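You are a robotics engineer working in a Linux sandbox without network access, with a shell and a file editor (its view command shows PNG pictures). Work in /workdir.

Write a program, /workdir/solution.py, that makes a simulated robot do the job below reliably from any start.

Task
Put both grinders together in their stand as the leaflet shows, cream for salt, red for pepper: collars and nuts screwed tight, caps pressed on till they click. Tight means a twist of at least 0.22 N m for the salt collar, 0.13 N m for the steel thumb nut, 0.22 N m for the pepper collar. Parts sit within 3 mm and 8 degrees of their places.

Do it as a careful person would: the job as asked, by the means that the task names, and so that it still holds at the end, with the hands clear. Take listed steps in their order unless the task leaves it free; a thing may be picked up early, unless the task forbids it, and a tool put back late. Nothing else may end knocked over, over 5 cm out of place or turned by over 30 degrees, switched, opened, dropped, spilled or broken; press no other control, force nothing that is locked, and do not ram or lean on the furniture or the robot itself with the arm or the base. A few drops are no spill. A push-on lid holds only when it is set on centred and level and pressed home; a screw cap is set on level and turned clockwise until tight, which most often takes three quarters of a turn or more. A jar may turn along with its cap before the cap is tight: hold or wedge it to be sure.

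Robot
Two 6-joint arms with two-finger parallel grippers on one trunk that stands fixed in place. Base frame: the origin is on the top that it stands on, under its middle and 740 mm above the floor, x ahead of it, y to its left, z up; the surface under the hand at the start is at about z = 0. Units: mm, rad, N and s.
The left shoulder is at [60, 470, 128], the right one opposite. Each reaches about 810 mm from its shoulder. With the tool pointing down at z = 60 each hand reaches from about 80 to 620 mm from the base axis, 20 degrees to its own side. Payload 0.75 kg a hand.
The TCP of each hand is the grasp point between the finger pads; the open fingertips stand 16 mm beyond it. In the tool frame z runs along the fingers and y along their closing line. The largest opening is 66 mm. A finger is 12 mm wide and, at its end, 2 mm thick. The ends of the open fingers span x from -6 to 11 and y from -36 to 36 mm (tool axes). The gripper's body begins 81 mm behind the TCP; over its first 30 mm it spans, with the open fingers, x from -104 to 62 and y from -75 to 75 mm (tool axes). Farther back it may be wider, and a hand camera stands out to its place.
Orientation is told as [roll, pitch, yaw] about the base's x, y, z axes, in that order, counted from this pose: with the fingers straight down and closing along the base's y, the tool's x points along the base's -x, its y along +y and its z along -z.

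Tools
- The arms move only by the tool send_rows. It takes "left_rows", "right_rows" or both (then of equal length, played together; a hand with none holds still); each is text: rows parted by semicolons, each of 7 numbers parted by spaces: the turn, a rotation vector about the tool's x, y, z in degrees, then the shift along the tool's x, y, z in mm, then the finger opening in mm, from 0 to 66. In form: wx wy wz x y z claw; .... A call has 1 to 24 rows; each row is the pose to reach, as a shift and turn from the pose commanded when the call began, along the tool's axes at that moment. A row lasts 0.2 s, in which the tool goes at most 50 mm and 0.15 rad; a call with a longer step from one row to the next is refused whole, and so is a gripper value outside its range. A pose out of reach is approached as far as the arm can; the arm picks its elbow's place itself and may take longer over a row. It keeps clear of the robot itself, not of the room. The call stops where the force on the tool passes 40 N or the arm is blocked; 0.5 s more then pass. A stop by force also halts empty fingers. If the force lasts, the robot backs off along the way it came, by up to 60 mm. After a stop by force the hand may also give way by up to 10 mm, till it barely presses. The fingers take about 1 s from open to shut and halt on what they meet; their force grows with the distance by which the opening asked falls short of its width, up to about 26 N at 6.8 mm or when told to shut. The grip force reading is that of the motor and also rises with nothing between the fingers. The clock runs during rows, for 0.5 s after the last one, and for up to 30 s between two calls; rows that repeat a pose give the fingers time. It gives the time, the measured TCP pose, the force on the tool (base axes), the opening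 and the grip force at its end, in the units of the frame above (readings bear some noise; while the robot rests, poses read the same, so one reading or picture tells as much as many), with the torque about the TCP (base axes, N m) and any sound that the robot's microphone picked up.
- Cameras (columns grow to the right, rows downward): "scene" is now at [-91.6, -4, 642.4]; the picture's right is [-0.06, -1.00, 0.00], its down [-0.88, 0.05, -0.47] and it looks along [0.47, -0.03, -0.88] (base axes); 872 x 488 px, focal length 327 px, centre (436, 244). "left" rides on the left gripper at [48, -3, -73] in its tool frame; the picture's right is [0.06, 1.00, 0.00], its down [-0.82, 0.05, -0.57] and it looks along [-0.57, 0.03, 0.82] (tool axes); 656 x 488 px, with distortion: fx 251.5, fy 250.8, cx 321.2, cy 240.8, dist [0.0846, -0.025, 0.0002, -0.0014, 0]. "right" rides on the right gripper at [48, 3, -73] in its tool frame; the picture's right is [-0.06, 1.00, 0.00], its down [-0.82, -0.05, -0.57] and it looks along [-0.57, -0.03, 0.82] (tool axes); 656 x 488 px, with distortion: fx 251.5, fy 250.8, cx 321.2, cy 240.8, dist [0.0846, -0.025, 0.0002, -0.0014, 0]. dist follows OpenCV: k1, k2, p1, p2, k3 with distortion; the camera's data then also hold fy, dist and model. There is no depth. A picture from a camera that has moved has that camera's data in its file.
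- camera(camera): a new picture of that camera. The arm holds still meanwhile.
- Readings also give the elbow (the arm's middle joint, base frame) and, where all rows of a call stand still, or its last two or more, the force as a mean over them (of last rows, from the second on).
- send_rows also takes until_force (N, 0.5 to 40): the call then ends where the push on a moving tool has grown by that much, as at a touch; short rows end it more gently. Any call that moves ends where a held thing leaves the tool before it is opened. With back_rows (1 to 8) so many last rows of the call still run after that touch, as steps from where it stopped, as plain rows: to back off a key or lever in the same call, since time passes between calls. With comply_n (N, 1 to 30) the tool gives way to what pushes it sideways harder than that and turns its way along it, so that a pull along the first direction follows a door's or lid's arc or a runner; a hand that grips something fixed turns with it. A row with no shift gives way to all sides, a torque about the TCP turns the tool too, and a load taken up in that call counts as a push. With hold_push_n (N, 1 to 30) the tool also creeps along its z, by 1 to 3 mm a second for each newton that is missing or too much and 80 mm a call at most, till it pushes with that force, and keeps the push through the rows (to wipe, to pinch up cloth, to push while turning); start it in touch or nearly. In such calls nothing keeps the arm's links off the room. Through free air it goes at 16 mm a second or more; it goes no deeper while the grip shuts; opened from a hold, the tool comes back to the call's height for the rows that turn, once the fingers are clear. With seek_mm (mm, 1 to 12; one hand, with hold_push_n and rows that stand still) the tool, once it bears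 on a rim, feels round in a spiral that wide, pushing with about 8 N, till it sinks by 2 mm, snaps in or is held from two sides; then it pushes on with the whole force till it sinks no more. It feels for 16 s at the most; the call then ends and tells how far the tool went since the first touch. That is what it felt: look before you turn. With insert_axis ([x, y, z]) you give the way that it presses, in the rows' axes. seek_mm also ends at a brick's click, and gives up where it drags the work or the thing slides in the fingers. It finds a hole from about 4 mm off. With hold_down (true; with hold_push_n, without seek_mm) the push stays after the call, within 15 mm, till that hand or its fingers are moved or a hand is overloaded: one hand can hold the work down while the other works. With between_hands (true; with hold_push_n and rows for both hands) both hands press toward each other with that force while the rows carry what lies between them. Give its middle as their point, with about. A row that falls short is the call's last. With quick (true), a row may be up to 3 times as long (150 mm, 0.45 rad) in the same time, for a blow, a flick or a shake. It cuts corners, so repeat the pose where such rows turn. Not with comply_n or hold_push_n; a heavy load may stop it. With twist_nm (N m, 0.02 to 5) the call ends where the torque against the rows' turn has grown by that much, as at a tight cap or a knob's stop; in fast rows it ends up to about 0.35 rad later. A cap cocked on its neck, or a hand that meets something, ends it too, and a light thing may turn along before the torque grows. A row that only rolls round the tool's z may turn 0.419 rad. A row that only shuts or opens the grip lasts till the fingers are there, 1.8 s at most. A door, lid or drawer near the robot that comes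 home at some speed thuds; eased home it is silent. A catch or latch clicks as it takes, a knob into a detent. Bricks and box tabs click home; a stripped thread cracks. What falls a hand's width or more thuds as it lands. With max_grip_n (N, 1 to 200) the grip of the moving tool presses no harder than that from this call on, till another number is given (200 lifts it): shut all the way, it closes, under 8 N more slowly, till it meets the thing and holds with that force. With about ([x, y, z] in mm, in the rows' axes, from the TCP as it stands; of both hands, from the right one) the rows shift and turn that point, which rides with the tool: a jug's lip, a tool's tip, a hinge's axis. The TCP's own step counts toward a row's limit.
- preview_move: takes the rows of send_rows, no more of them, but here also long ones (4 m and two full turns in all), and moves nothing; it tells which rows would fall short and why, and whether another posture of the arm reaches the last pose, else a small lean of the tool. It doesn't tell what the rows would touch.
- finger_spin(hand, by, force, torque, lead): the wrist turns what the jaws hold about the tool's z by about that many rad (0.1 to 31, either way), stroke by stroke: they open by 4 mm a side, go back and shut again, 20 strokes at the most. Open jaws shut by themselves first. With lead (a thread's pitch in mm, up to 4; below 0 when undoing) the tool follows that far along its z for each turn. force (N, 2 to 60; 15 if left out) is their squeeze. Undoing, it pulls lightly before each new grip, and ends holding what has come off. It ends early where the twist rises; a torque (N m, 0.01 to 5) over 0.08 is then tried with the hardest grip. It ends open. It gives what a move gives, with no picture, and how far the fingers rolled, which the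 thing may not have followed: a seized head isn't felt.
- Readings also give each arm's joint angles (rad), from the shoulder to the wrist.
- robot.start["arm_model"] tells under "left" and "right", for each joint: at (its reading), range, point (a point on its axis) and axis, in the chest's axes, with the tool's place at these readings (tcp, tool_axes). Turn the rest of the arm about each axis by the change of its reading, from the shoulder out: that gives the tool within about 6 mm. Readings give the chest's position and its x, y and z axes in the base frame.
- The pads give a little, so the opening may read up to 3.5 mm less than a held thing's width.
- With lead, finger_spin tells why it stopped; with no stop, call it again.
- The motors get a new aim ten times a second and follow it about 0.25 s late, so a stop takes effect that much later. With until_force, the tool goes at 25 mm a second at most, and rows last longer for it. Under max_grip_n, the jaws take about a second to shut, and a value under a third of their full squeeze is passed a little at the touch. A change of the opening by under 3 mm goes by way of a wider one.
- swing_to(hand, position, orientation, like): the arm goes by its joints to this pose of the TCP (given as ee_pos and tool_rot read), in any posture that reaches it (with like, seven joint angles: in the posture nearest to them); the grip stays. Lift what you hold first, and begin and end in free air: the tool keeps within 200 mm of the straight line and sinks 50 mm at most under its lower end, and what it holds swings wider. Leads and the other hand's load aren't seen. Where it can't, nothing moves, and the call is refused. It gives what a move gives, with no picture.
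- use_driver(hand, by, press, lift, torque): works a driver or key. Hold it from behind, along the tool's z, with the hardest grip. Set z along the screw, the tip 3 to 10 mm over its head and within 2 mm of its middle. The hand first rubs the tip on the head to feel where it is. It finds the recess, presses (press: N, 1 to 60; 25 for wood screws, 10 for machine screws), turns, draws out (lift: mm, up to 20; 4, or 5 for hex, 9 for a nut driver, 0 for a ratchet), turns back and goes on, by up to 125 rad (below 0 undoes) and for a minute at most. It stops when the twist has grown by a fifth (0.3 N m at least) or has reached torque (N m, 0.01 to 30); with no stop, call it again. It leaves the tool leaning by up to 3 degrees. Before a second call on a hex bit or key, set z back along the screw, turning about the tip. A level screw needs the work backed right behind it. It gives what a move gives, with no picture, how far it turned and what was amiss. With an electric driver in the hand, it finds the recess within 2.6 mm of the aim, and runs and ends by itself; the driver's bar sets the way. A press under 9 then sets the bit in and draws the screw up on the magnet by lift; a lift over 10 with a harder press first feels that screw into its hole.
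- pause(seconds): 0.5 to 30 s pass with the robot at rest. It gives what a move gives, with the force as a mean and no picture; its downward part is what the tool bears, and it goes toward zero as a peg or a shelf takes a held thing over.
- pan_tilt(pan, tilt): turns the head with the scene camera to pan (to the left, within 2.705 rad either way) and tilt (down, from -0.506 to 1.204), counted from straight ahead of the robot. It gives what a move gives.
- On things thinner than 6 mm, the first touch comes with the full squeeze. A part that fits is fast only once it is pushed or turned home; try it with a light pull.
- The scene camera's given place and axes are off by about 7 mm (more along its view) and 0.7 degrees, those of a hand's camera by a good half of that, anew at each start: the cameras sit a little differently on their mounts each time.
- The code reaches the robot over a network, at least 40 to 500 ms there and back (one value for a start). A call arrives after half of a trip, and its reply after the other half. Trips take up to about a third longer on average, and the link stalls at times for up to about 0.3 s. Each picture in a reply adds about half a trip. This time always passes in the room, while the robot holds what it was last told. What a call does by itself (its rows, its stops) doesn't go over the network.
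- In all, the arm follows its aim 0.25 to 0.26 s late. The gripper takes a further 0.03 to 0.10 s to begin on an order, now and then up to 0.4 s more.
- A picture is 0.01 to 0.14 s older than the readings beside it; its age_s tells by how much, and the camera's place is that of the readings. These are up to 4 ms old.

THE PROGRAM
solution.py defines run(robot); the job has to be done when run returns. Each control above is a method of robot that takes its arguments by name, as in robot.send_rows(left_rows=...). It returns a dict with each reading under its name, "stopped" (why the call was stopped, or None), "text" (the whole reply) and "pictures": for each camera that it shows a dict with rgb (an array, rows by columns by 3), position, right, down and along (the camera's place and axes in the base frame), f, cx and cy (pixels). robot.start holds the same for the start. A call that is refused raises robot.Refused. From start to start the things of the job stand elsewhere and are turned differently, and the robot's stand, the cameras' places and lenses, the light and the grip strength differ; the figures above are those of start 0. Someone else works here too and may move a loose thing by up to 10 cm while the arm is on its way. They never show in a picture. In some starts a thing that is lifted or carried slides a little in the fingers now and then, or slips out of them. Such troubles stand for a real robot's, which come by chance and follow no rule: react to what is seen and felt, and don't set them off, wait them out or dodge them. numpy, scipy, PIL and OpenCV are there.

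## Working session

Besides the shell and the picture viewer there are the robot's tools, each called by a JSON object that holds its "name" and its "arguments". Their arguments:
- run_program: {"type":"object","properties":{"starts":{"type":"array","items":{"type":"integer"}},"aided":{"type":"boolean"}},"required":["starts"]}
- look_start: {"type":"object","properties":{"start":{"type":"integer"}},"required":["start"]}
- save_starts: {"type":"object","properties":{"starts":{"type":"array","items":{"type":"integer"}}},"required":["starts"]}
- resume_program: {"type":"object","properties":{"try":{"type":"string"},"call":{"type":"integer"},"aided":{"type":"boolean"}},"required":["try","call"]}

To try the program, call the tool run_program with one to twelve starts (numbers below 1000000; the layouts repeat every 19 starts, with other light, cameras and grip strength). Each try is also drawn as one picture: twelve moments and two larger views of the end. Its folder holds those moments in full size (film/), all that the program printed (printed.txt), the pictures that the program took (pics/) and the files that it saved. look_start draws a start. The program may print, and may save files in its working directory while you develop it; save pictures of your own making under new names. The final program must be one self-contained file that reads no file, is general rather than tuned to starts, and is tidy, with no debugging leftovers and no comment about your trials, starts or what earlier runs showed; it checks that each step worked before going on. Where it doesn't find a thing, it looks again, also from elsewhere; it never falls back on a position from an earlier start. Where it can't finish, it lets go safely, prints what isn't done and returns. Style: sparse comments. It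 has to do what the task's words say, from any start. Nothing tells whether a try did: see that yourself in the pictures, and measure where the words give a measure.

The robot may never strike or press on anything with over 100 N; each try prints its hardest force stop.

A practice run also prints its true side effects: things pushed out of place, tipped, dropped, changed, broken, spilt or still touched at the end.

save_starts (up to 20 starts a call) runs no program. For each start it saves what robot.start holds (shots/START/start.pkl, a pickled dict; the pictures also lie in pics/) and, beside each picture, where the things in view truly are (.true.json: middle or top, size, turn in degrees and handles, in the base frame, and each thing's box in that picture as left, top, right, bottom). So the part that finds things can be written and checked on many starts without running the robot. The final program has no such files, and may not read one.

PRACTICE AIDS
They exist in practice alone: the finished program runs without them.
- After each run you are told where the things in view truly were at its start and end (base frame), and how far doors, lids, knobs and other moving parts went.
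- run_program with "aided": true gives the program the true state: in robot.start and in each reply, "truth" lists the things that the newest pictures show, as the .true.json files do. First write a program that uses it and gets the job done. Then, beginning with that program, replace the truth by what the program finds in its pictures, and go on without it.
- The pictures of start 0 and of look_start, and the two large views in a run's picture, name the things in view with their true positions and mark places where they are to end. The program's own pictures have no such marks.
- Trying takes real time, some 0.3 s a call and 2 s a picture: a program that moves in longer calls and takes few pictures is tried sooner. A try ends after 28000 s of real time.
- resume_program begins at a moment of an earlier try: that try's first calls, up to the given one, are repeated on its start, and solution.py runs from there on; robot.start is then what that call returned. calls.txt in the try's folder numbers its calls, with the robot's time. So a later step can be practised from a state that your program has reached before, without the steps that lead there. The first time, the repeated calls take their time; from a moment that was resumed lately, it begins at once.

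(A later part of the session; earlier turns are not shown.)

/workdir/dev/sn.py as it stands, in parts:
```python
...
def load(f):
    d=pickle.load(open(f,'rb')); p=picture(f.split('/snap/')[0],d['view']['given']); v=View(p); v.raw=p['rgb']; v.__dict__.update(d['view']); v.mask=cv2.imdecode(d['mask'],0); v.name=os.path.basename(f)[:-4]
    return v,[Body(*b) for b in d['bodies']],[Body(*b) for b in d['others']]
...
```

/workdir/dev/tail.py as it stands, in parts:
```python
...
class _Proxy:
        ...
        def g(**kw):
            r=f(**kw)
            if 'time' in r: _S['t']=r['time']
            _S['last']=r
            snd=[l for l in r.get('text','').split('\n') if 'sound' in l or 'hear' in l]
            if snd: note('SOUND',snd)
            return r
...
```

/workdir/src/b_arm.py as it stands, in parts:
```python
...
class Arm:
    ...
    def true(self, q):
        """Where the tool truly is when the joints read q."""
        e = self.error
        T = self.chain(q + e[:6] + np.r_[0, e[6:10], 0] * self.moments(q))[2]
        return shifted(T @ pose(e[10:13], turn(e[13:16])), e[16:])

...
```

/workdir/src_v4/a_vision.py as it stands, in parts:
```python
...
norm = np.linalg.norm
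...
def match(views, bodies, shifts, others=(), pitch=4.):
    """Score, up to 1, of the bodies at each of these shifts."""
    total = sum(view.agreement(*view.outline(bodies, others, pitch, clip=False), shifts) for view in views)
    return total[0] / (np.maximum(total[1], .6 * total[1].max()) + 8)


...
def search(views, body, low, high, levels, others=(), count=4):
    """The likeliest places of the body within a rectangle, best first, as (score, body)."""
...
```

```bash
cd /workdir; ls dev shots 2>/dev/null | head -80; ls runs | tail -30; cat dev/x9.py; cat dev/x10.py; cat dev/pk.py; cat dev/res.sh
```

```text
dev:
ba.py
ba2.py
build.sh
ck.py
e1.py
e2.py
e3.py
el.py
fing.py
fing2.py
fric.py
geo.py
kin.py
kin2.py
lib0.py
ms.py
neg.py
nk.py
nk2.py
pk.py
poses0.pkl
poses1.pkl
poses2.pkl
rch.py
res.sh
resume.txt
rib.py
s1.py
sheet.py
sn.py
sp.py
sp2.py
sp3.py
st.py
stiff.py
tail.py
tl.py
tr.py
tv.py
v0.py
w1.py
x1.py
x10.py
x2.py
x3.py
x4.py
x5.py
x6.py
x7.py
x8.py
x9.py

shots:
0
1
10
11
12
13
14
15
16
17
18
2
3
4
5
6
7
8
9
017_start7
017_start8
018_start0
019_start0
020_start13
020_start14
020_start15
020_start16
020_start18
020_start19
020_start20
020_start21
020_start22
020_start23
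020_start24
020_start25
021_start16
022_start38
022_start39
022_start40
022_start43
022_start44
022_start45
022_start46
022_start47
022_start50
022_start52
022_start53
022_start55
023_start1
class Lab(Job):
    def steps(self,arm,angle,n,tag,limit=.33):
        R0=arm.T[:3,:3]; out=[]
        for i in range(n):
            arm.roll(angle,1,until_force=39) if 0 else arm.roll(angle,1,twist_nm=2)
            out.append(f"{turn_of(R0.T@arm.T[:3,:3])[2]:.2f}:{arm.twist*100:.0f}:{arm.width:.1f}")
            if abs(arm.twist)>limit or arm.stopped: break
        note('LAB',tag,' '.join(out))
    def unhand(self,g):
        if 'nut' in _S:
            bodies,R=_S.pop('nut'); arm=self.other(g).arm
            self.steps(arm,-.05,4,'free-'); self.steps(arm,.05,4,'free+')
            if self.regrip(arm,bodies[0],R@turn(Z*.45)):
                arm.held=None
                self.steps(arm,-.04,11,'undo'); self.steps(arm,.04,24,'redo')
            arm.loosen(7)
        super().unhand(g)
    def screw(self,g,kind):
        super().screw(g,kind)
        if kind=='collar':
            arm=g.arm; arm.bear(PUSH,7)
            self.steps(arm,-.025,10,'cundo',.5); self.steps(arm,.025,18,'credo',.32)
def run(robot):
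    robot,job=resumed(robot)
    try:
        if job is None:
            job=Lab(robot); job.survey()
        job.__class__=Lab
        for i,kind in enumerate(ORDER):
            for g in job.grinders[1:]:
                if len(g.stack)==i: job.mount(g,kind); checkpoint(job,g.name+kind)
    except Failed as e: print('Stopped:',e); job.withdraw()
    for g in job.grinders: print(g.name,ORDER[len(g.stack):])
def run(robot):
    robot,_=resumed(robot)
    arm=Arm(robot,'right'); arm.swing(upright((100,-270,120),1.2))
    def scan(R,z,op,x=60):
        origin=inverse(arm.chain(arm.command)[2]); rows=[]
        for d in (200,70):
            st=origin@pose(np.array([x,-470+d,z])-R@[-.7,0,14],R)
            rows.append(' '.join(f'{v:.3f}' for v in (*np.degrees(turn_of(st[:3,:3])),*st[:3,3],op)))
        t=robot.preview_move(right_rows='; '.join(rows))['text']
        m=re.search(r'row (\d): ([^;]*); short by ([\d.]+) mm and ([\d.]+)',t)
        if not m: return '  ok '
        return f"{70+float(m[3]):4.0f}{'b' if 'body' in m[2] else 'r' if 'reach' in m[2] else '?'}" if m[1]=='2' else ' row1'
    for op,z in ((34,10),(66,10),(34,45),(34,80)):
        print('opening',op,'z',z,' yaw-radial:',np.degrees(np.array([-1.57,-1,-.5,-.25,0,.25,.5,1,1.4])))
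        for lean in (0,.2,.35,.5,.7,.9,1.1):
            print(lean,' '.join(scan(turn(Z*(np.pi/2+dy))@DOWN@turn(Y*lean),z,op) for dy in ((-1.57,-1,-.5,-.25,0,.25,.5,1,1.4) if (op,z)==(34,10) else (-1.57,-.5,0,.5))))
    print('reversed')
    for dy in (-2.9,-2.4,-2):
        print(dy,' '.join(scan(turn(Z*(np.pi/2+dy))@DOWN@turn(-Y*lean),10,34) for lean in (0,.2,.35,.5,.7,.9)))
    print('tangential neg lean',' '.join(scan(DOWN@turn(-Y*lean),10,34) for lean in (0,.2,.35,.5,.7,.9)))
    for x in (30,45,75,90):
        print('x',x,' '.join(scan(turn(Z*np.arctan2(110,x-60))@DOWN@turn(Y*lean),10,34,x) for lean in (.2,.35,.5,.7,.9)))
    print(_S['last']['text'])
import re,glob,sys
import numpy as np
K=sys.argv[1]
V=lambda s:np.array(s.replace('ax','').split(),float)
for d in sorted(glob.glob('runs/017_start*')+glob.glob('runs/02*_start*')):
    kind=None; P=[]
    for l in open(d+'/notes.txt'):
        m=re.match(r'(\d+) pick (\w+) (\w+)',l)
        if m: kind=m.group(3); who=m.group(2); P=[]
        if kind!=K: continue
        m=re.search(r'(gripped|inspect \w+) ([\d.]+) .*in hand \[(.*?)\]',l)
        if m:
            v=V(m.group(3))
            if m.group(1)=='gripped': g=v; first=None
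            elif first is None: first=v
        m=re.search(r'peck \w+ \[(.*?)\]',l)
        if m: f=V(m.group(1)); P.append(f'{f[2]:.1f}/{f[2]+v[2]-g[2]:.1f}')
        m=re.search(r'measure \w+ \w+ \[(.*?)\]',l)
        if (m or 'MISHAP' in l) and P:
            print(d[5:],who[0],'grip',g[[0,2]],'far',first[[0,2]],'last',v[[0,2]],' '.join(P),'=>',V(m.group(1))[2] if m else 'FAIL'); P=[]
#!/bin/bash
# res.sh run tag : selects checkpoint, prints call number
f=$(ls /workdir/runs/$1*/ck_*_$2.pkl | tail -1); echo $f > /workdir/dev/resume.txt
t=$(basename $f | cut -d_ -f2); echo $f; awk -v t=$t '$2>t-0.06 && $2<t+0.06' $(dirname $f)/calls.txt
```

```bash
cd /workdir; cat runs/023*/printed.txt | head -150
```

```text
opening 34 z 10  yaw-radial: [-90.0 -57.3 -28.6 -14.3   0.0  14.3  28.6  57.3  80.2]
0  172b  173b  153b  141b  138b  148b  162b  177b  172b
0.2  172b  159b  141b  127b  124b  135b  148b  170b  172b
0.35  170b  151b  131b  117b  116b  125b  138b  165b  170b
0.5  173b  145b  123b  112b  111b  121b  132b  158b  169b
0.7  172b  138b  117b  106b  106b  117b  127b  147b  166b
0.9  170b  133b  113b  102b  102b  111b  123b  145b  162b
1.1  165b  130b  108b   96b   96b  105b  116b  140b  157b
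opening 66 z 10  yaw-radial: [-90.0 -57.3 -28.6 -14.3   0.0  14.3  28.6  57.3  80.2]
0  172b  153b  138b  162b
0.2  172b  141b  124b  148b
0.35  170b  131b  116b  138b
0.5  173b  123b  111b  132b
0.7  172b  117b  106b  127b
0.9  170b  113b  102b  123b
1.1  165b  108b   96b  116b
opening 34 z 45  yaw-radial: [-90.0 -57.3 -28.6 -14.3   0.0  14.3  28.6  57.3  80.2]
0  166b  138b  129b  151b
0.2  165b  131b  122b  141b
0.35  164b  127b  121b  138b
0.5  162b  124b  120b  136b
0.7  159b  123b  119b  137b
0.9  156b  121b  117b  136b
1.1  158b  120b  117b  134b
opening 34 z 80  yaw-radial: [-90.0 -57.3 -28.6 -14.3   0.0  14.3  28.6  57.3  80.2]
0  150b  124b  123b  139b
0.2  150b  124b  122b  137b
0.35  149b  124b  121b  136b
0.5  149b  124b  120b  136b
0.7  148b  123b  119b  137b
0.9  147b  120b  117b  136b
1.1  153b  119b  117b  133b
reversed
-2.9  152b  131b  122b  116b  114b  146?
-2.4  170b  158b  149b  141b  133b  129b
-2  174b  170b  166b  161b  153b  147b
tangential neg lean  172b  172b  183b  180b  181b  174b
x 30  120b  110b  106b  102b   96b
x 45  124b  115b  111b  106b  100b
x 75  122b  113b  110b  104b   99b
x 90  119b  109b  105b   99b   95b
right hand would fall short: row 2 (row 2: the arm would meet the robot's body; short by 25.0 mm and 0.0 rad; no clear posture reaches the last pose from here)
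```

View /workdir/start0/pics/000_scene.png

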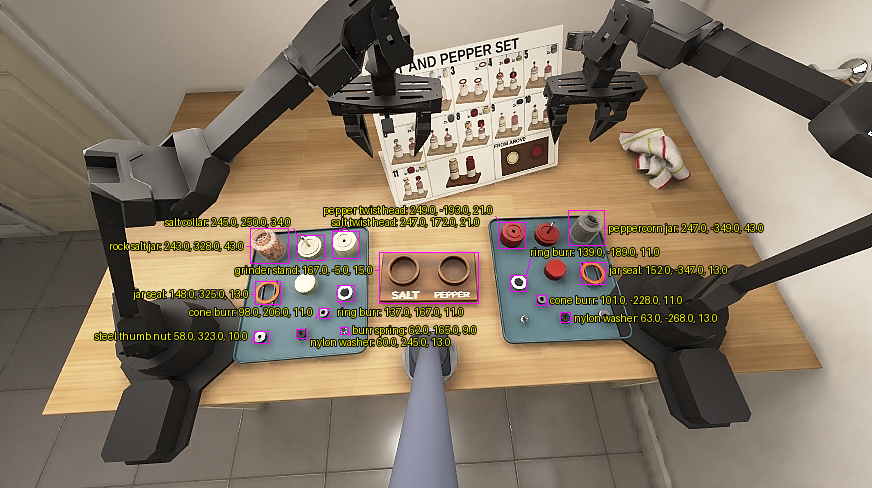

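```bash
cd /workdir; ls shots/1 shots/1/pics; python3 - <<'E'
import json,glob,numpy as np
for s in range(19):
    T={}
    for f in glob.glob(f'shots/{s}/pics/*.true.json'):
        d=json.load(open(f))
        d=d if isinstance(d,list) else d.get('things',d)
        for t in d: T[t['name']]=t
    if s==0: print(list(T.values())[0]); print(list(T))
    out=[]
    for n,t in T.items():
        p=np.array(t.get('middle',t.get('top')))
        d=min(np.hypot(p[0]-60,p[1]-470),np.hypot(p[0]-60,p[1]+470))
        if d<180: out.append(f'{n}:{p[:2].round()}:{d:.0f}')
    print(s,out)
E
```

```text
shots/1:
pics
start.pkl

shots/1/pics:
000_left.json
000_left.png
000_left.true.json
000_right.json
000_right.png
000_right.true.json
000_scene.json
000_scene.png
000_scene.true.json
{'name': 'grinder stand', 'centre': [167.0, -5.0, 15.0], 'size': [200.0, 110.0, 30.0], 'yaw': -93.0, 'tilt': 0, 'foot_top_z': [0.0, 30.0], 'box': [160, -15, 383, 55]}
['grinder stand', 'rock salt jar', 'jar seal', 'burr spring', 'ring burr', 'cone burr', 'salt twist head', 'nylon washer', 'peppercorn jar', 'pepper twist head', 'salt collar', 'steel thumb nut']Traceback (most recent call last):
  File "<stdin>", line 12, in <module>
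IndexError: too many indices for array: array is 0-dimensional, but 1 were indexed
```

```bash
cd /workdir; for d in runs/017_* runs/020_* runs/022_*; do echo $d $(grep -E "^[0-9]+ (nut|washer|spring|cone) \[" $d/notes.txt | awk '{$1="";print}' | python3 -c "
import sys,re,numpy as np
for l in sys.stdin:
    k=l.split()[0]; p=np.array(re.search(r'\[(.*?)\]',l)[1].split(),float); s=np.array([60,470*np.sign(p[1])]); d=np.linalg.norm(p[:2]-s)
    if k=='nut' or d<175: print(k,p[:2],round(d),end=' | ')
"); done; python3 dev/pk.py collar
```

```text
runs/017_start0 nut [ 56.6 322. ] 148 | nut [ 59.6 -344.8] 125 |
runs/017_start1 nut [ 66.5 314.9] 155 | nut [ 65.9 -359.8] 110 |
runs/017_start10 nut [ 61.3 304.2] 166 | nut [ 59.4 -350.9] 119 |
runs/017_start11 nut [ 51.5 301.4] 169 | nut [ 50.7 -348.9] 121 |
runs/017_start12 nut [ 63.7 324.2] 146 | nut [ 60.5 -354. ] 116 |
runs/017_start17 nut [ 63.6 317. ] 153 | nut [ 67.6 -357.8] 112 |
runs/017_start2 nut [ 68.1 317. ] 153 | nut [ 69.5 -352.5] 118 |
runs/017_start3 nut [ 65.6 315.6] 155 | nut [ 55.8 -353.9] 116 |
runs/017_start4 nut [ 65.7 317.6] 153 | nut [ 48.5 -342.6] 128 |
runs/017_start6 nut [ 64.3 313.8] 156 | nut [ 46.2 -352.8] 118 |
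runs/017_start7 nut [ 62.6 320.7] 149 | nut [ 61. -338.7] 131 |
runs/017_start8 nut [ 67.4 319.9] 150 | nut [ 54.7 -350.3] 120 |
runs/020_start13 nut [ 63.7 323.8] 146 | nut [ 42.8 -341. ] 130 |
runs/020_start14 nut [ 67.4 323.8] 146 | nut [ 64.8 -359.1] 111 |
runs/020_start15 nut [ 59.6 317.8] 152 | nut [ 64.9 -357.9] 112 |
runs/020_start16 nut [ 53.8 308.9] 161 | nut [ 70.1 -341.1] 129 |
runs/020_start18 nut [ 61.8 313.1] 157 | nut [ 63.2 -351.2] 119 |
runs/020_start19 nut [ 56.8 321.9] 148 | nut [ 59.5 -345.4] 125 |
runs/020_start20 nut [ 66.1 315.9] 154 | nut [ 65.6 -359.1] 111 |
runs/020_start21 nut [ 68.5 316.9] 153 | nut [ 68.8 -352.9] 117 |
runs/020_start22 nut [ 64.8 315.3] 155 | nut [ 54.6 -355.6] 115 |
runs/020_start23 nut [ 65.7 317.8] 152 | nut [ 49.7 -342. ] 128 |
runs/020_start24 nut [ 55.2 316.4] 154 | nut [ 63.1 -344.8] 125 |
runs/020_start25 nut [ 62.7 313. ] 157 | nut [ 45.1 -354.2] 117 |
runs/022_start38 nut [ 56.1 320.3] 150 | nut [ 58.6 -346.9] 123 |
runs/022_start39 nut [ 66.3 316.4] 154 | nut [ 65.3 -359.2] 111 |
runs/022_start40 nut [ 69. 317.1] 153 | nut [ 70.1 -353.2] 117 |
runs/022_start43 nut [ 54.9 317.3] 153 | nut [ 63. -343.1] 127 |
runs/022_start44 nut [ 63.2 314. ] 156 | nut [ 46.7 -353.7] 117 |
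runs/022_start45 nut [ 62.7 320.6] 149 | nut [ 61.3 -339.9] 130 |
runs/022_start46 nut [ 67.2 319.1] 151 | nut [ 53.6 -350.2] 120 |
runs/022_start47 nut [ 69.2 318. ] 152 | nut [ 67.4 -356.8] 113 |
runs/022_start50 nut [ 63.5 323.5] 147 | nut [ 58.7 -355.5] 115 |
runs/022_start52 nut [ 68.7 325.9] 144 | nut [ 65.9 -357.2] 113 |
runs/022_start53 nut [ 61.5 316.8] 153 | nut [ 65.7 -358.8] 111 |
runs/022_start55 nut [ 64.6 317.6] 152 | nut [ 68.6 -357.5] 113 |
017_start0 s grip [ 0.1 16.5] far [ 0.1 16.5] last [ 0.1 16.5] 71.7/71.7 => 72.1
017_start1 s grip [-0.  16.5] far [ 0.  16.3] last [ 0.  16.3] 72.2/72.0 => 71.8
017_start10 p grip [ 1.3 16.5] far [ 1.2 16.3] last [ 1.6 17.7] 75.6/75.4 76.4/77.6 73.6/74.8 => 71.7
017_start11 p grip [ 0.9 16.1] far [ 0.7 16.2] last [ 0.7 16.2] 72.7/72.8 => 71.8
017_start12 s grip [-2.7 15.8] far [-2.7 15.7] last [-2.7 15.6] 72.7/72.5 => 71.9
017_start17 s grip [ 0.7 16.4] far [ 0.8 16.1] last [ 0.9 16. ] 76.3/76.0 73.0/72.6 => 71.7
017_start2 p grip [ 0.8 16.2] far [ 0.7 16.2] last [ 0.8 16.1] 72.7/72.6 => 71.5
017_start3 s grip [ 0.3 18.3] far [ 0.5 18. ] last [ 1.  19.2] 75.1/74.8 73.4/74.3 => 72.9
017_start4 p grip [ 0.2 16. ] far [ 0.  15.7] last [-0.  15.7] 73.0/72.7 => 72.1
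017_start7 p grip [ 0.9 16.1] far [ 0.9 16. ] last [ 0.9 15.9] 73.6/73.4 => 71.6
017_start8 p grip [ 0.6 15.5] far [ 0.4 15.5] last [ 0.4 15.7] 73.4/73.6 => 71.7
020_start13 s grip [-1.2 16.9] far [-1.2 16.9] last [-1.2 17. ] 71.9/72.0 => 71.5
020_start13 p grip [-2.  16.1] far [-2.4 16.2] last [-3.6 18.1] 75.0/75.2 73.4/75.4 => 72.6
020_start14 s grip [-1.2 16.7] far [-1.  16.6] last [-1.  16.6] 72.3/72.2 => 72.1
020_start14 p grip [-1.2 16.4] far [-2.2 17.2] last [-1.3 16.3] 73.4/73.3 => 72.4
020_start16 s grip [-1.3 16.8] far [-1.3 17.1] last [-1.4 17.9] 71.8/72.9 => 72.2
020_start16 p grip [ 0.1 16.8] far [-0.  16.9] last [ 0.2 16.9] 75.1/75.1 72.4/72.5 => 71.8
020_start18 s grip [ 0.4 16.1] far [ 0.4 15.9] last [ 0.2 16.4] 76.2/76.0 75.0/75.1 73.4/73.7 => 72.2
020_start18 p grip [-1.1 16.3] far [-1.1 16.3] last [-1.  17.5] 75.2/75.2 74.0/75.2 => 72.2
020_start19 s grip [-1.4 16.8] far [-1.4 16.5] last [-1.4 16.6] 72.2/72.0 => 71.9
020_start19 p grip [ 0.  15.8] far [-0.1 15.8] last [ 0.2 17.2] 75.8/76.0 74.2/75.6 => 72.4
020_start20 s grip [-0.6 16.6] far [-0.4 16.5] last [-0.5 17.9] 76.6/76.4 73.9/75.2 => 73.4
020_start20 p grip [-0.1 17.7] far [-0.1 17.6] last [-0.1 17.6] 78.3/78.2 72.4/72.3 => 71.6
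020_start21 s grip [-0.3 17.7] far [-0.2 17.4] last [-0.2 17.4] 74.5/74.2 => 72.7
020_start21 p grip [-0.2 16.1] far [-0.4 15.8] last [-0.3 15.8] 73.7/73.4 => 71.5
020_start22 s grip [-0.6 17.4] far [-0.4 17.1] last [-0.5 17.2] 79.7/79.3 73.6/73.4 => 72.7
020_start22 p grip [-0.5 17.6] far [-0.6 17.2] last [-0.5 18.4] 78.5/78.1 78.6/78.2 77.5/77.1 71.7/72.5 => 71.6
020_start24 s grip [-1.  17.8] far [-0.7 17.7] last [-0.8 18.5] 77.2/77.0 73.0/73.7 => 72.5
020_start24 p grip [-0.5 16.6] far [-0.6 16.4] last [-0.5 16.3] 73.9/73.6 => 71.7
020_start25 s grip [-0.1 16.9] far [ 0.  16.8] last [ 0.  16.7] 72.6/72.4 => 72.2
020_start25 p grip [-1.1 16.1] far [-1.2 15.8] last [-1.2 15.7] 74.3/73.9 => 71.8
022_start38 p grip [-0.2 16.4] far [-0.3 16.2] last [-0.3 16.1] 73.4/73.1 => 72.1
022_start39 p grip [-1.7 16. ] far [-1.7 15.9] last [-1.7 16. ] 73.1/73.1 => 71.8
022_start40 p grip [-0.3 16. ] far [-0.5 15.9] last [-0.5 15.7] 74.0/73.7 => 71.5
022_start43 p grip [-1.7 16.4] far [-1.7 15.9] last [-1.7 16. ] 73.1/72.7 => 71.9
022_start45 p grip [-1.2 16.2] far [-1.2 16.1] last [-1.3 16.1] 72.7/72.6 => 71.7
022_start46 p grip [ 0.4 15.8] far [ 0.2 15.9] last [ 0.5 16.7] 74.9/75.0 73.8/74.7 => 72.2
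022_start47 p grip [-0.  16.2] far [ 0.  16.3] last [-0.  16.5] 72.6/72.9 => 72.0
022_start50 p grip [-1.4 16.3] far [-1.3 16.1] last [-1.3 16.2] 73.4/73.3 => 71.7
022_start52 p grip [ 0.3 16.1] far [ 0.3 16.1] last [ 0.1 17.7] 77.0/77.0 75.8/75.2 74.7/75.6 73.9/75.5 => 72.9
022_start53 p grip [-0.7 16.6] far [-0.9 16.5] last [-0.6 16. ] 72.8/72.2 => 72.1
022_start55 p grip [-1.9 16.3] far [-1.9 15.6] last [-2.8 15.2] 79.1/78.6 75.5/75.0 75.1/74.6 75.1/74.7 74.8/74.3 75.2/74.5 74.7/74.1 74.9/74.2 74.9/74.2 75.1/74.3 74.9/74.1 75.1/74.2 74.8/73.8 75.3/74.2 => FAILTraceback (most recent call last):
  File "/workdir/dev/pk.py", line 7, in <module>
    for l in open(d+'/notes.txt'):
             ~~~~^^^^^^^^^^^^^^^^
FileNotFoundError: [Errno 2] No such file or directory: 'runs/023_start1/notes.txt'
```

```bash
cd /workdir; cat > dev/pk2.py <<'E'
import re,glob,sys,os
import numpy as np
K=sys.argv[1]
V=lambda s:np.array(s.replace('ax','').split(),float)
for d in sorted(glob.glob('runs/017_start*')+glob.glob('runs/02*_start*')):
    if not os.path.exists(d+'/notes.txt'): continue
    kind=None; P=[]; L=[]
    for l in open(d+'/notes.txt'):
        m=re.match(r'(\d+) pick (\w+) (\w+)',l)
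        if m: kind=m.group(3); who=m.group(2); P=[]; L=[]
        if kind!=K: continue
        m=re.search(r'(gripped|inspect \w+) ([\d.]+) .*in hand \[(.*?)\]',l)
        if m:
            v=V(m.group(3))
            if m.group(1)=='gripped': g=v
        m=re.search(r' foot \[(.*?)\] for (\S+) F (\S+)',l)
        if m: f=V(m[1]); L.append(f'{f[2]+v[2]-g[2]:.1f}@{float(m[3]):.0f}')
        m=re.search(r'peck \w+ \[(.*?)\]',l)
        if m: f=V(m.group(1)); P.append(f'dz{v[2]-g[2]:+.1f} xy{f[0]:+.1f},{f[1]:+.1f} '+' '.join(L)); L=[]
        m=re.search(r'measure \w+ \w+ \[(.*?)\]',l)
        if (m or 'MISHAP' in l) and P:
            print(d[5:],who[0],' || '.join(P[:4]),'=>',V(m.group(1))[2] if m else 'FAIL'); P=[]
E
python3 dev/pk2.py collar
```

```text
017_start0 s dz+0.0 xy-1.2,-1.2 77.6@3 72.8@5 72.2@5 71.7@16 => 72.1
017_start1 s dz-0.2 xy+0.5,-0.7 78.2@4 72.6@5 72.5@4 72.0@14 => 71.8
017_start10 p dz-0.2 xy+1.0,+0.3 78.6@4 75.4@11 || dz+1.2 xy+0.8,+1.8 77.6@7 || dz+1.2 xy-0.6,-1.0 75.5@-0 74.8@7 => 71.7
017_start11 p dz+0.1 xy+0.0,+0.2 76.0@1 73.9@5 73.2@5 72.8@15 => 71.8
017_start12 s dz-0.2 xy-0.5,+0.0 75.0@0 73.0@2 72.6@6 72.5@11 => 71.9
017_start17 s dz-0.3 xy-0.7,-0.8 77.5@3 76.0@8 || dz-0.4 xy-0.6,+0.4 75.6@3 72.6@9 => 71.7
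017_start2 p dz-0.1 xy+0.1,+0.9 77.3@2 73.4@6 72.8@5 72.6@9 => 71.5
017_start3 s dz-0.3 xy+0.4,+0.3 79.1@3 74.8@7 || dz+0.9 xy-0.7,-0.2 74.8@5 74.3@12 => 72.9
017_start4 p dz-0.3 xy-1.6,+0.3 75.5@0 73.2@6 73.2@4 72.7@15 => 72.1
017_start7 p dz-0.2 xy-2.1,-0.5 77.6@2 73.4@7 => 71.6
017_start8 p dz+0.2 xy-0.6,+0.4 76.2@-0 73.6@6 => 71.7
020_start13 s dz+0.1 xy-1.2,+0.0 77.3@2 72.5@4 72.1@5 72.0@8 => 71.5
020_start13 p dz+0.2 xy+1.1,-0.1 78.6@5 75.2@12 || dz+2.0 xy+0.2,-1.3 75.9@2 75.4@10 => 72.6
020_start14 s dz-0.1 xy+0.4,+0.8 77.4@3 73.3@5 72.6@4 72.2@8 => 72.1
020_start14 p dz-0.1 xy+0.7,+0.4 75.7@1 74.1@5 73.7@5 73.3@13 => 72.4
020_start16 s dz+1.1 xy-1.0,-1.0 78.4@1 73.9@4 73.4@4 72.9@14 => 72.2
020_start16 p dz+0.0 xy+0.4,+1.0 78.4@5 75.1@11 || dz+0.1 xy-1.5,-0.8 73.2@5 72.5@8 => 71.8
020_start18 s dz-0.2 xy+1.5,-0.6 78.7@4 76.0@12 || dz+0.1 xy-0.9,-0.3 75.5@5 75.1@10 || dz+0.3 xy-1.4,+0.8 74.9@2 73.7@11 => 72.2
020_start18 p dz+0.0 xy+0.7,+0.6 79.6@6 75.2@11 || dz+1.2 xy-0.2,+0.2 75.4@2 75.2@12 => 72.2
020_start19 s dz-0.2 xy-2.9,-0.5 78.4@6 73.5@5 73.0@0 73.1@6 72.0@14 => 71.9
020_start19 p dz+0.2 xy+3.2,+0.7 79.0@6 76.0@12 || dz+1.4 xy-1.1,-1.2 76.2@4 75.6@9 => 72.4
020_start20 s dz-0.2 xy+1.6,+0.6 79.0@5 76.4@8 || dz+1.3 xy+1.2,+0.1 76.8@2 75.2@8 => 73.4
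020_start20 p dz-0.1 xy-0.2,+1.5 78.2@9 || dz-0.1 xy-1.4,-0.6 77.0@2 72.9@6 72.6@4 72.3@16 => 71.6
020_start21 s dz-0.3 xy-0.1,+0.8 78.6@5 74.2@8 => 72.7
020_start21 p dz-0.3 xy-1.8,+0.3 76.6@3 73.4@9 => 71.5
020_start22 s dz-0.4 xy+0.6,-0.5 79.3@6 || dz-0.2 xy-1.8,-1.1 77.2@4 73.4@8 => 72.7
020_start22 p dz-0.4 xy+0.7,+1.0 78.1@7 || dz-0.4 xy+0.0,+0.5 78.2@7 || dz-0.4 xy+1.0,-0.5 77.1@6 || dz+0.8 xy-1.8,-0.2 74.5@-0 74.3@4 73.0@5 72.5@8 => 71.6
020_start24 s dz-0.2 xy+0.8,-0.5 78.6@5 77.0@10 || dz+0.7 xy-1.2,+0.6 76.6@-1 73.7@6 => 72.5
020_start24 p dz-0.3 xy-1.6,-1.0 77.1@1 73.6@7 => 71.7
020_start25 s dz-0.2 xy-0.6,-0.2 76.8@3 73.2@5 72.8@3 72.4@8 => 72.2
020_start25 p dz-0.4 xy-1.2,-0.6 75.6@0 73.9@6 => 71.8
022_start38 p dz-0.3 xy+0.3,+1.2 78.3@0 73.6@6 73.3@3 73.1@7 => 72.1
022_start39 p dz+0.0 xy-0.2,-0.8 75.0@-0 74.0@5 73.3@4 73.1@16 => 71.8
022_start40 p dz-0.3 xy-1.8,-0.3 75.6@0 73.7@7 => 71.5
022_start43 p dz-0.4 xy+0.6,+0.1 75.9@-1 72.9@2 72.8@5 72.7@9 => 71.9
022_start45 p dz-0.1 xy+0.3,+0.6 75.5@1 73.7@5 73.4@4 72.6@15 => 71.7
022_start46 p dz+0.1 xy+0.2,-0.3 78.5@5 75.0@9 || dz+0.9 xy-0.7,-0.9 75.3@4 74.7@11 => 72.2
022_start47 p dz+0.3 xy+0.2,+1.1 77.3@-0 73.6@5 73.2@4 72.9@14 => 72.0
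022_start50 p dz-0.1 xy+0.0,+0.6 78.5@1 73.3@7 => 71.7
022_start52 p dz+0.0 xy+0.5,+0.5 79.2@5 77.0@11 || dz-0.6 xy+1.0,-0.3 77.1@3 75.2@13 || dz+0.9 xy+0.1,-0.3 75.8@5 75.6@13 || dz+1.6 xy-0.9,-0.9 75.5@7 => 72.9
022_start53 p dz-0.6 xy-0.4,+0.6 74.8@0 73.3@5 72.6@4 72.2@12 => 72.1
022_start55 p dz-0.5 xy+0.3,-0.6 78.6@8 || dz-0.5 xy-0.7,-0.9 76.8@-0 75.0@8 || dz-0.5 xy+0.6,-0.4 74.8@3 74.6@10 || dz-0.4 xy-0.4,-0.3 74.7@6 => FAIL
```

```bash
cd /workdir; cat > dev/pk3.py <<'E'
import re,glob,sys,os
import numpy as np
np.set_printoptions(precision=2,suppress=True,linewidth=200)
V=lambda s:np.array(s.replace('ax','').split(),float)
D={}
pats=sys.argv[1:] or ['017','020','022']
for d in sorted(sum([glob.glob(f'runs/{p}_start*') for p in pats],[])):
    if not os.path.exists(d+'/notes.txt'): continue
    P=[]
    for l in open(d+'/notes.txt'):
        m=re.match(r'(\d+) pick (\w+) (\w+)',l)
        if m: kind=m.group(3); who=m.group(2); P=[]
        m=re.search(r' foot \[(.*?)\] for (\S+) F (\S+)',l)
        if m and first is None: first=V(m[1])
        if ' off ' in l or 'pick' in l: first=None
        m=re.search(r'peck \w+ \[(.*?)\]',l)
        if m: P.append((first,V(m.group(1))))
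        m=re.search(r'measure \w+ \w+ \[(.*?)\]',l)
        if m and P:
            e=D.setdefault(kind,dict(ok=[],bad=[],n=[],end=[]))
            e['ok'].append(P[-1][0][:2]); e['end'].append(P[-1][1]); e['bad']+=[p[0][:2] for p in P[:-1]]; e['n'].append(len(P)); P=[]
for k,e in D.items():
    ok,bad,end=np.array(e['ok']),np.array(e['bad']).reshape(-1,2),np.array(e['end'])
    print(k,np.bincount(e['n'])[1:],'ok',ok.mean(0),ok.std(0),'end',end.mean(0),end.std(0),'bad',len(bad),*([bad.mean(0),bad.std(0)] if len(bad) else []))
    for a,b in ((-9,-1.2),(-1.2,-.6),(-.6,0),(0,.6),(.6,1.2),(1.2,9)):
        print('    x',a,b,((ok[:,0]>a)&(ok[:,0]<=b)).sum(),((bad[:,0]>a)&(bad[:,0]<=b)).sum(),end=';')
    print()
E
python3 dev/pk3.py
```

```text
jar [39  5  1] ok [-0.02 -0.16] [0.69 1.1 ] end [0.18 0.18 0.05] [0.51 0.62 0.49] bad 7 [-0.21  0.39] [0.69 0.97]
    x -9 -1.2 2 1;    x -1.2 -0.6 5 1;    x -0.6 0 16 3;    x 0 0.6 16 1;    x 0.6 1.2 6 1;    x 1.2 9 0 0;
seal [34  6  3  1] ok [-0.09  0.13] [0.62 0.75] end [ 0.1   0.22 63.65] [0.73 1.07 1.47] bad 15 [ 0.48 -0.51] [0.52 1.04]
    x -9 -1.2 1 0;    x -1.2 -0.6 9 0;    x -0.6 0 14 4;    x 0 0.6 15 5;    x 0.6 1.2 4 5;    x 1.2 9 1 1;
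collar [26 11  2  2] ok [-0.47 -0.32] [0.85 0.76] end [-0.69 -0.11 73.11] [0.89 0.71 0.73] bad 21 [0.67 0.27] [0.62 0.75]
    x -9 -1.2 10 0;    x -1.2 -0.6 10 1;    x -0.6 0 12 3;    x 0 0.6 5 6;    x 0.6 1.2 1 9;    x 1.2 9 3 2;
spring [40] ok [-0.03 -0.13] [0.69 0.66] end [ 0.18  0.12 82.96] [0.41 0.84 1.18] bad 0
    x -9 -1.2 3 0;    x -1.2 -0.6 8 0;    x -0.6 0 6 0;    x 0 0.6 16 0;    x 0.6 1.2 6 0;    x 1.2 9 1 0;
ring [37  1] ok [-0.11  0.11] [0.61 0.55] end [ 0.08  0.1  83.22] [0.46 0.84 0.5 ] bad 1 [ 0.2 -0.8] [0. 0.]
    x -9 -1.2 2 0;    x -1.2 -0.6 9 0;    x -0.6 0 6 0;    x 0 0.6 19 1;    x 0.6 1.2 2 0;    x 1.2 9 0 0;
cone [33  4  2] ok [-0.17  0.  ] [0.65 0.53] end [ 0.23  0.21 93.02] [0.32 0.91 0.79] bad 8 [0.39 0.01] [0.92 1.02]
    x -9 -1.2 4 0;    x -1.2 -0.6 6 2;    x -0.6 0 13 2;    x 0 0.6 12 0;    x 0.6 1.2 4 2;    x 1.2 9 0 2;
head [37  1] ok [ 0.02 -0.16] [0.75 0.91] end [ 0.14  0.06 83.01] [0.38 0.62 0.46] bad 1 [ 1.3 -2.2] [0. 0.]
    x -9 -1.2 2 0;    x -1.2 -0.6 7 0;    x -0.6 0 10 0;    x 0 0.6 10 0;    x 0.6 1.2 8 0;    x 1.2 9 1 1;
washer [27  8  0  0  0  1  1  0  1] ok [-0.23 -0.19] [0.78 0.59] end [ -0.03  -0.31 116.48] [0.72 0.76 1.73] bad 27 [ 0.24 -0.18] [0.98 0.84]
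    x -9 -1.2 5 3;    x -1.2 -0.6 6 1;    x -0.6 0 12 7;    x 0 0.6 9 5;    x 0.6 1.2 6 9;    x 1.2 9 0 2;
nut [16  3  1  0  1  0  1] ok [-0.02  0.09] [0.8  0.73] end [ -0.07   0.02 123.9 ] [0.74 0.95 0.44] bad 15 [ 0.06 -0.08] [0.83 1.06]
    x -9 -1.2 1 1;    x -1.2 -0.6 5 4;    x -0.6 0 4 3;    x 0 0.6 9 2;    x 0.6 1.2 2 5;    x 1.2 9 1 0;
cap [6] ok [0.28 0.22] [0.45 0.8 ] end [  0.43   0.8  115.27] [0.33 0.48 1.57] bad 0
    x -9 -1.2 0 0;    x -1.2 -0.6 0 0;    x -0.6 0 2 0;    x 0 0.6 3 0;    x 0.6 1.2 1 0;    x 1.2 9 0 0;
```

```bash
cd /workdir; grep -v -E "preview|  go|  bear" runs/022_start55/notes.txt | sed -n '/pick pepper collar/,$p' | cut -c1-200 | head -70; ls runs/022_start55/snap | grep collar; cat dev/sn.py
```

```text
161 pick pepper collar [ 252.9 -278.6    4.0] [-1.8 -0.1 -0.3] 0.64 yaw 0.26 lean 0.00
167 gripped 49.80 miss [ 0.7 -1.3  0.4] seen [ 0.6 -2.1  0.3] in hand [-1.9  0.0 16.3] 0.39
170 inspect far 49.80 in hand [-1.9 -0.2 15.6] ax[0.2 0.7] 0.66 target [-0.4 -0.1 -0.1] 0.69
173 inspect near 49.80 in hand [-2.1 -0.2 15.8] ax[0.5 0.4] 0.62 target [ 2.3  1.3 -0.0] 0.58
173    off [-4.5  1.2  0.0] 83.12 probe 0
174    off [ 1.7 -1.0  0.0] 83.61 probe 0
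175    off [ 0.6 -0.4  0.0] 83.42 probe 0
176    foot [ 0.3 -0.6 79.1] for 75 F 8.50
176 peck collar [ 0.3 -0.6 79.1] rest 72.50
177 inspect near 49.80 in hand [-2.1 -0.2 15.8] ax[0.6 0.4] 0.60 target [-0.1  0.3 -0.0] 0.59
177    off [-2.7  0.6  0.0] 74.96 probe 0
179    off [3.8 3.3 0.0] 79.29 probe 0
180    off [1.3 0.8 0.0] 79.21 probe 0
181    foot [-0.8 -0.8 77.3] for 75 F -0.50
182    foot [-0.7 -0.9 75.5] for 71 F 7.80
182 peck collar [-0.7 -0.9 75.5] rest 72.50
183 inspect near 49.80 in hand [-2.0 -0.2 15.8] ax[0.7 0.4] 0.58 target [0.5 0.0 0.0] 0.55
183    off [-2.9 -0.3  0.0] 74.92 probe 0
184    off [1.4 0.0 0.0] 77.93 probe 0
185    off [0.7 0.1 0.0] 77.85 probe 0
187    foot [ 0.2 -0.3 75.3] for 72.51 F 3.00
188    foot [ 0.6 -0.4 75.1] for 68.51 F 10.10
188 peck collar [ 0.6 -0.4 75.1] rest 72.50
189 inspect near 49.80 in hand [-2.3 -0.2 15.9] ax[1.2 0.4] 0.61 target [1.1 1.4 0.1] 0.44
189    off [-2.6 -0.3  0.0] 74.98 probe 0
190    off [1.2 0.8 0.0] 78.21 probe 0
191    off [0.2 1.0 0.0] 78.61 probe 0
193    foot [-0.4 -0.3 75.1] for 72.09 F 6.20
193 peck collar [-0.4 -0.3 75.1] rest 72.50
194 inspect near 49.80 in hand [-2.3 -0.2 15.8] ax[1.4 0.4] 0.60 target [-0.5  0.7  0.0] 0.45
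194    off [-1.5 -0.2 -0.0] 73.28 probe 0.80
195    off [ 2.6  0.7 -0.0] 77.40 probe 0.80
196    off [ 1.6  0.6 -0.0] 77.69 probe 0.80
198    foot [ 0.7  0.3 75.1] for 72.09 F 2.90
199    foot [-0.1  0.7 74.8] for 68.09 F 12.10
199 peck collar [-0.1  0.7 74.8] rest 72.50
200 inspect near 49.80 in hand [-2.1 -0.3 15.6] ax[1.3 0.5] 0.58 target [0.8 1.8 0.0] 0.48
200    off [-3.6 -0.4  0.0] 74.31 probe -0.80
201    off [1.3 0.8 0.0] 76.58 probe -0.80
202    off [1.2 1.2 0.0] 76.81 probe -0.80
204    foot [ 1.1 -0.6 75.2] for 71.82 F 4.40
205    foot [ 1.7 -0.5 75.2] for 67.82 F 12.30
205 peck collar [ 1.7 -0.5 75.2] rest 72.50
206 inspect near 49.80 in hand [-2.4 -0.2 15.7] ax[1.6 0.4] 0.60 target [1.4 0.7 0.0] 0.41
206    off [-2.8 -0.3  0.0] 76.06 probe 0
207    off [1.9 0.3 0.0] 78.22 probe 0
208    off [1.2 0.5 0.0] 78.42 probe 0
210    foot [-0.6  0.7 74.8] for 72.20 F 4.30
211    foot [-0.7  1.0 74.7] for 68.20 F 12.10
211 peck collar [-0.7  1.0 74.7] rest 72.50
212 inspect near 49.80 in hand [-2.4 -0.3 15.6] ax[1.9 0.7] 0.58 target [-2.3 -1.5  0.0] 0.34
212    off [-2.6 -0.2 -0.0] 73.02 probe 1.30
213    off [ 1.8  0.9 -0.0] 75.98 probe 1.30
214    off [ 0.6  0.3 -0.0] 76.67 probe 1.30
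215    foot [-0.8  0.7 75.0] for 71.75 F 2.70
216    foot [-0.8  0.8 74.9] for 67.75 F 10.80
216 peck collar [-0.8  0.8 74.9] rest 72.50
217 inspect near 49.80 in hand [-2.4 -0.3 15.6] ax[2.1 0.6] 0.59 target [-0.0  1.6  0.0] 0.52
217    off [-4.0 -0.2  0.0] 75.06 probe -1.30
218    off [2.3 1.1 0.0] 77.65 probe -1.30
219    off [2.6 1.2 0.0] 77.97 probe -1.30
221    foot [ 1.4  0.3 75.1] for 71.94 F 0.20
222    foot [ 1.3  0.7 74.9] for 67.94 F 11.00
222 peck collar [ 1.3  0.7 74.9] rest 72.50
223 inspect near 49.80 in hand [-2.3 -0.3 15.5] ax[1.6 0.7] 0.57 target [0.3 0.5 0.0] 0.41
223    off [-2.4  0.1  0.0] 73.64 probe 0
224    off [2.6 1.2 0.0] 76.95 probe 0
225    off [0.8 0.7 0.0] 77.54 probe 0
227    foot [-0.8  0.3 75.2] for 71.94 F 5.40
228    foot [-1.1  0.7 75.1] for 67.94 F 16.70
0160.8_30_r_over_collar.pkl
0166.9_31_r_grip_collar.pkl
0170.2_32_r_far_collar.pkl
0172.8_33_r_near_collar.pkl
0177.2_34_r_near_collar.pkl
0183.1_35_r_near_collar.pkl
0189.0_36_r_near_collar.pkl
0193.9_37_r_near_collar.pkl
0199.8_38_r_near_collar.pkl
0205.8_39_r_near_collar.pkl
0211.6_40_r_near_collar.pkl
0216.6_41_r_near_collar.pkl
0222.6_42_r_near_collar.pkl
0228.5_43_r_near_collar.pkl
0234.6_44_r_near_collar.pkl
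0240.5_45_r_near_collar.pkl
0246.2_46_r_near_collar.pkl
import sys,glob,json,os; sys.path.insert(0,'/workdir/dev'); os.chdir('/workdir')
from tv import *
_C={}
def picture(run,given):
    if run not in _C: _C[run]=[(f,json.load(open(f))) for f in sorted(glob.glob(run+'/pics/*.json')) if 'true' not in f]
    f,j=min(_C[run],key=lambda x:norm(np.array(x[1]['position'])-given[:3,3])+100*norm(np.array(x[1]['along'])-given[:3,2]))
    return dict(j,rgb=cv2.imread(f[:-5]+'.png')[...,::-1].copy())
def load(f):
    d=pickle.load(open(f,'rb')); p=picture(f.split('/snap/')[0],d['view']['given']); v=View(p); v.raw=p['rgb']; v.__dict__.update(d['view']); v.mask=cv2.imdecode(d['mask'],0); v.name=os.path.basename(f)[:-4]
    return v,[Body(*b) for b in d['bodies']],[Body(*b) for b in d['others']]
def tile(v,B,O=(),size=480,dots=True):
    uv=np.concatenate([v.project(v.outline([b],clip=False)[0]) for b in B]) if B else np.array([[150,0],[500,350]]); uv=np.clip(uv,0,[655,400])
    c=(uv.min(0)+uv.max(0))/2; w=max((uv.max(0)-uv.min(0)).max()*1.15+20,90); s=size/w
    M=np.array([[-s,0,size/2+s*c[0]],[0,-s,size/2+s*c[1]]]); im=cv2.warpAffine(v.raw,M,(size,size),flags=cv2.INTER_CUBIC)
    im=(255*(im/255.)**.8).astype(np.uint8)
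    for i,b in enumerate(B*dots):
        for u in v.project(v.outline([b],[o for o in list(B)+list(O) if o is not b],pitch=4)[0]): cv2.circle(im,tuple((M@[*u,1]).round().astype(int)),1,(0,255,0) if i==0 else (0,255,255),-1)
    return im
if __name__=='__main__':
    run=glob.glob(f'runs/{sys.argv[1]}*')[0]; F=sorted({f for p in sys.argv[2].split(',') for f in glob.glob(f'{run}/snap/*{p}*.pkl')})
    if len(sys.argv)>3: F=F[slice(*[int(x) if x else None for x in sys.argv[3].split(':')])]
    L=[load(f) for f in F[:20]]; cols=4 if len(L)<=12 else 5
    sheet([tile(*x,size=1600//cols,dots='nodots' not in sys.argv) for x in L],'pics/a.png',cols,[x[0].name for x in L]); print(len(F))
```

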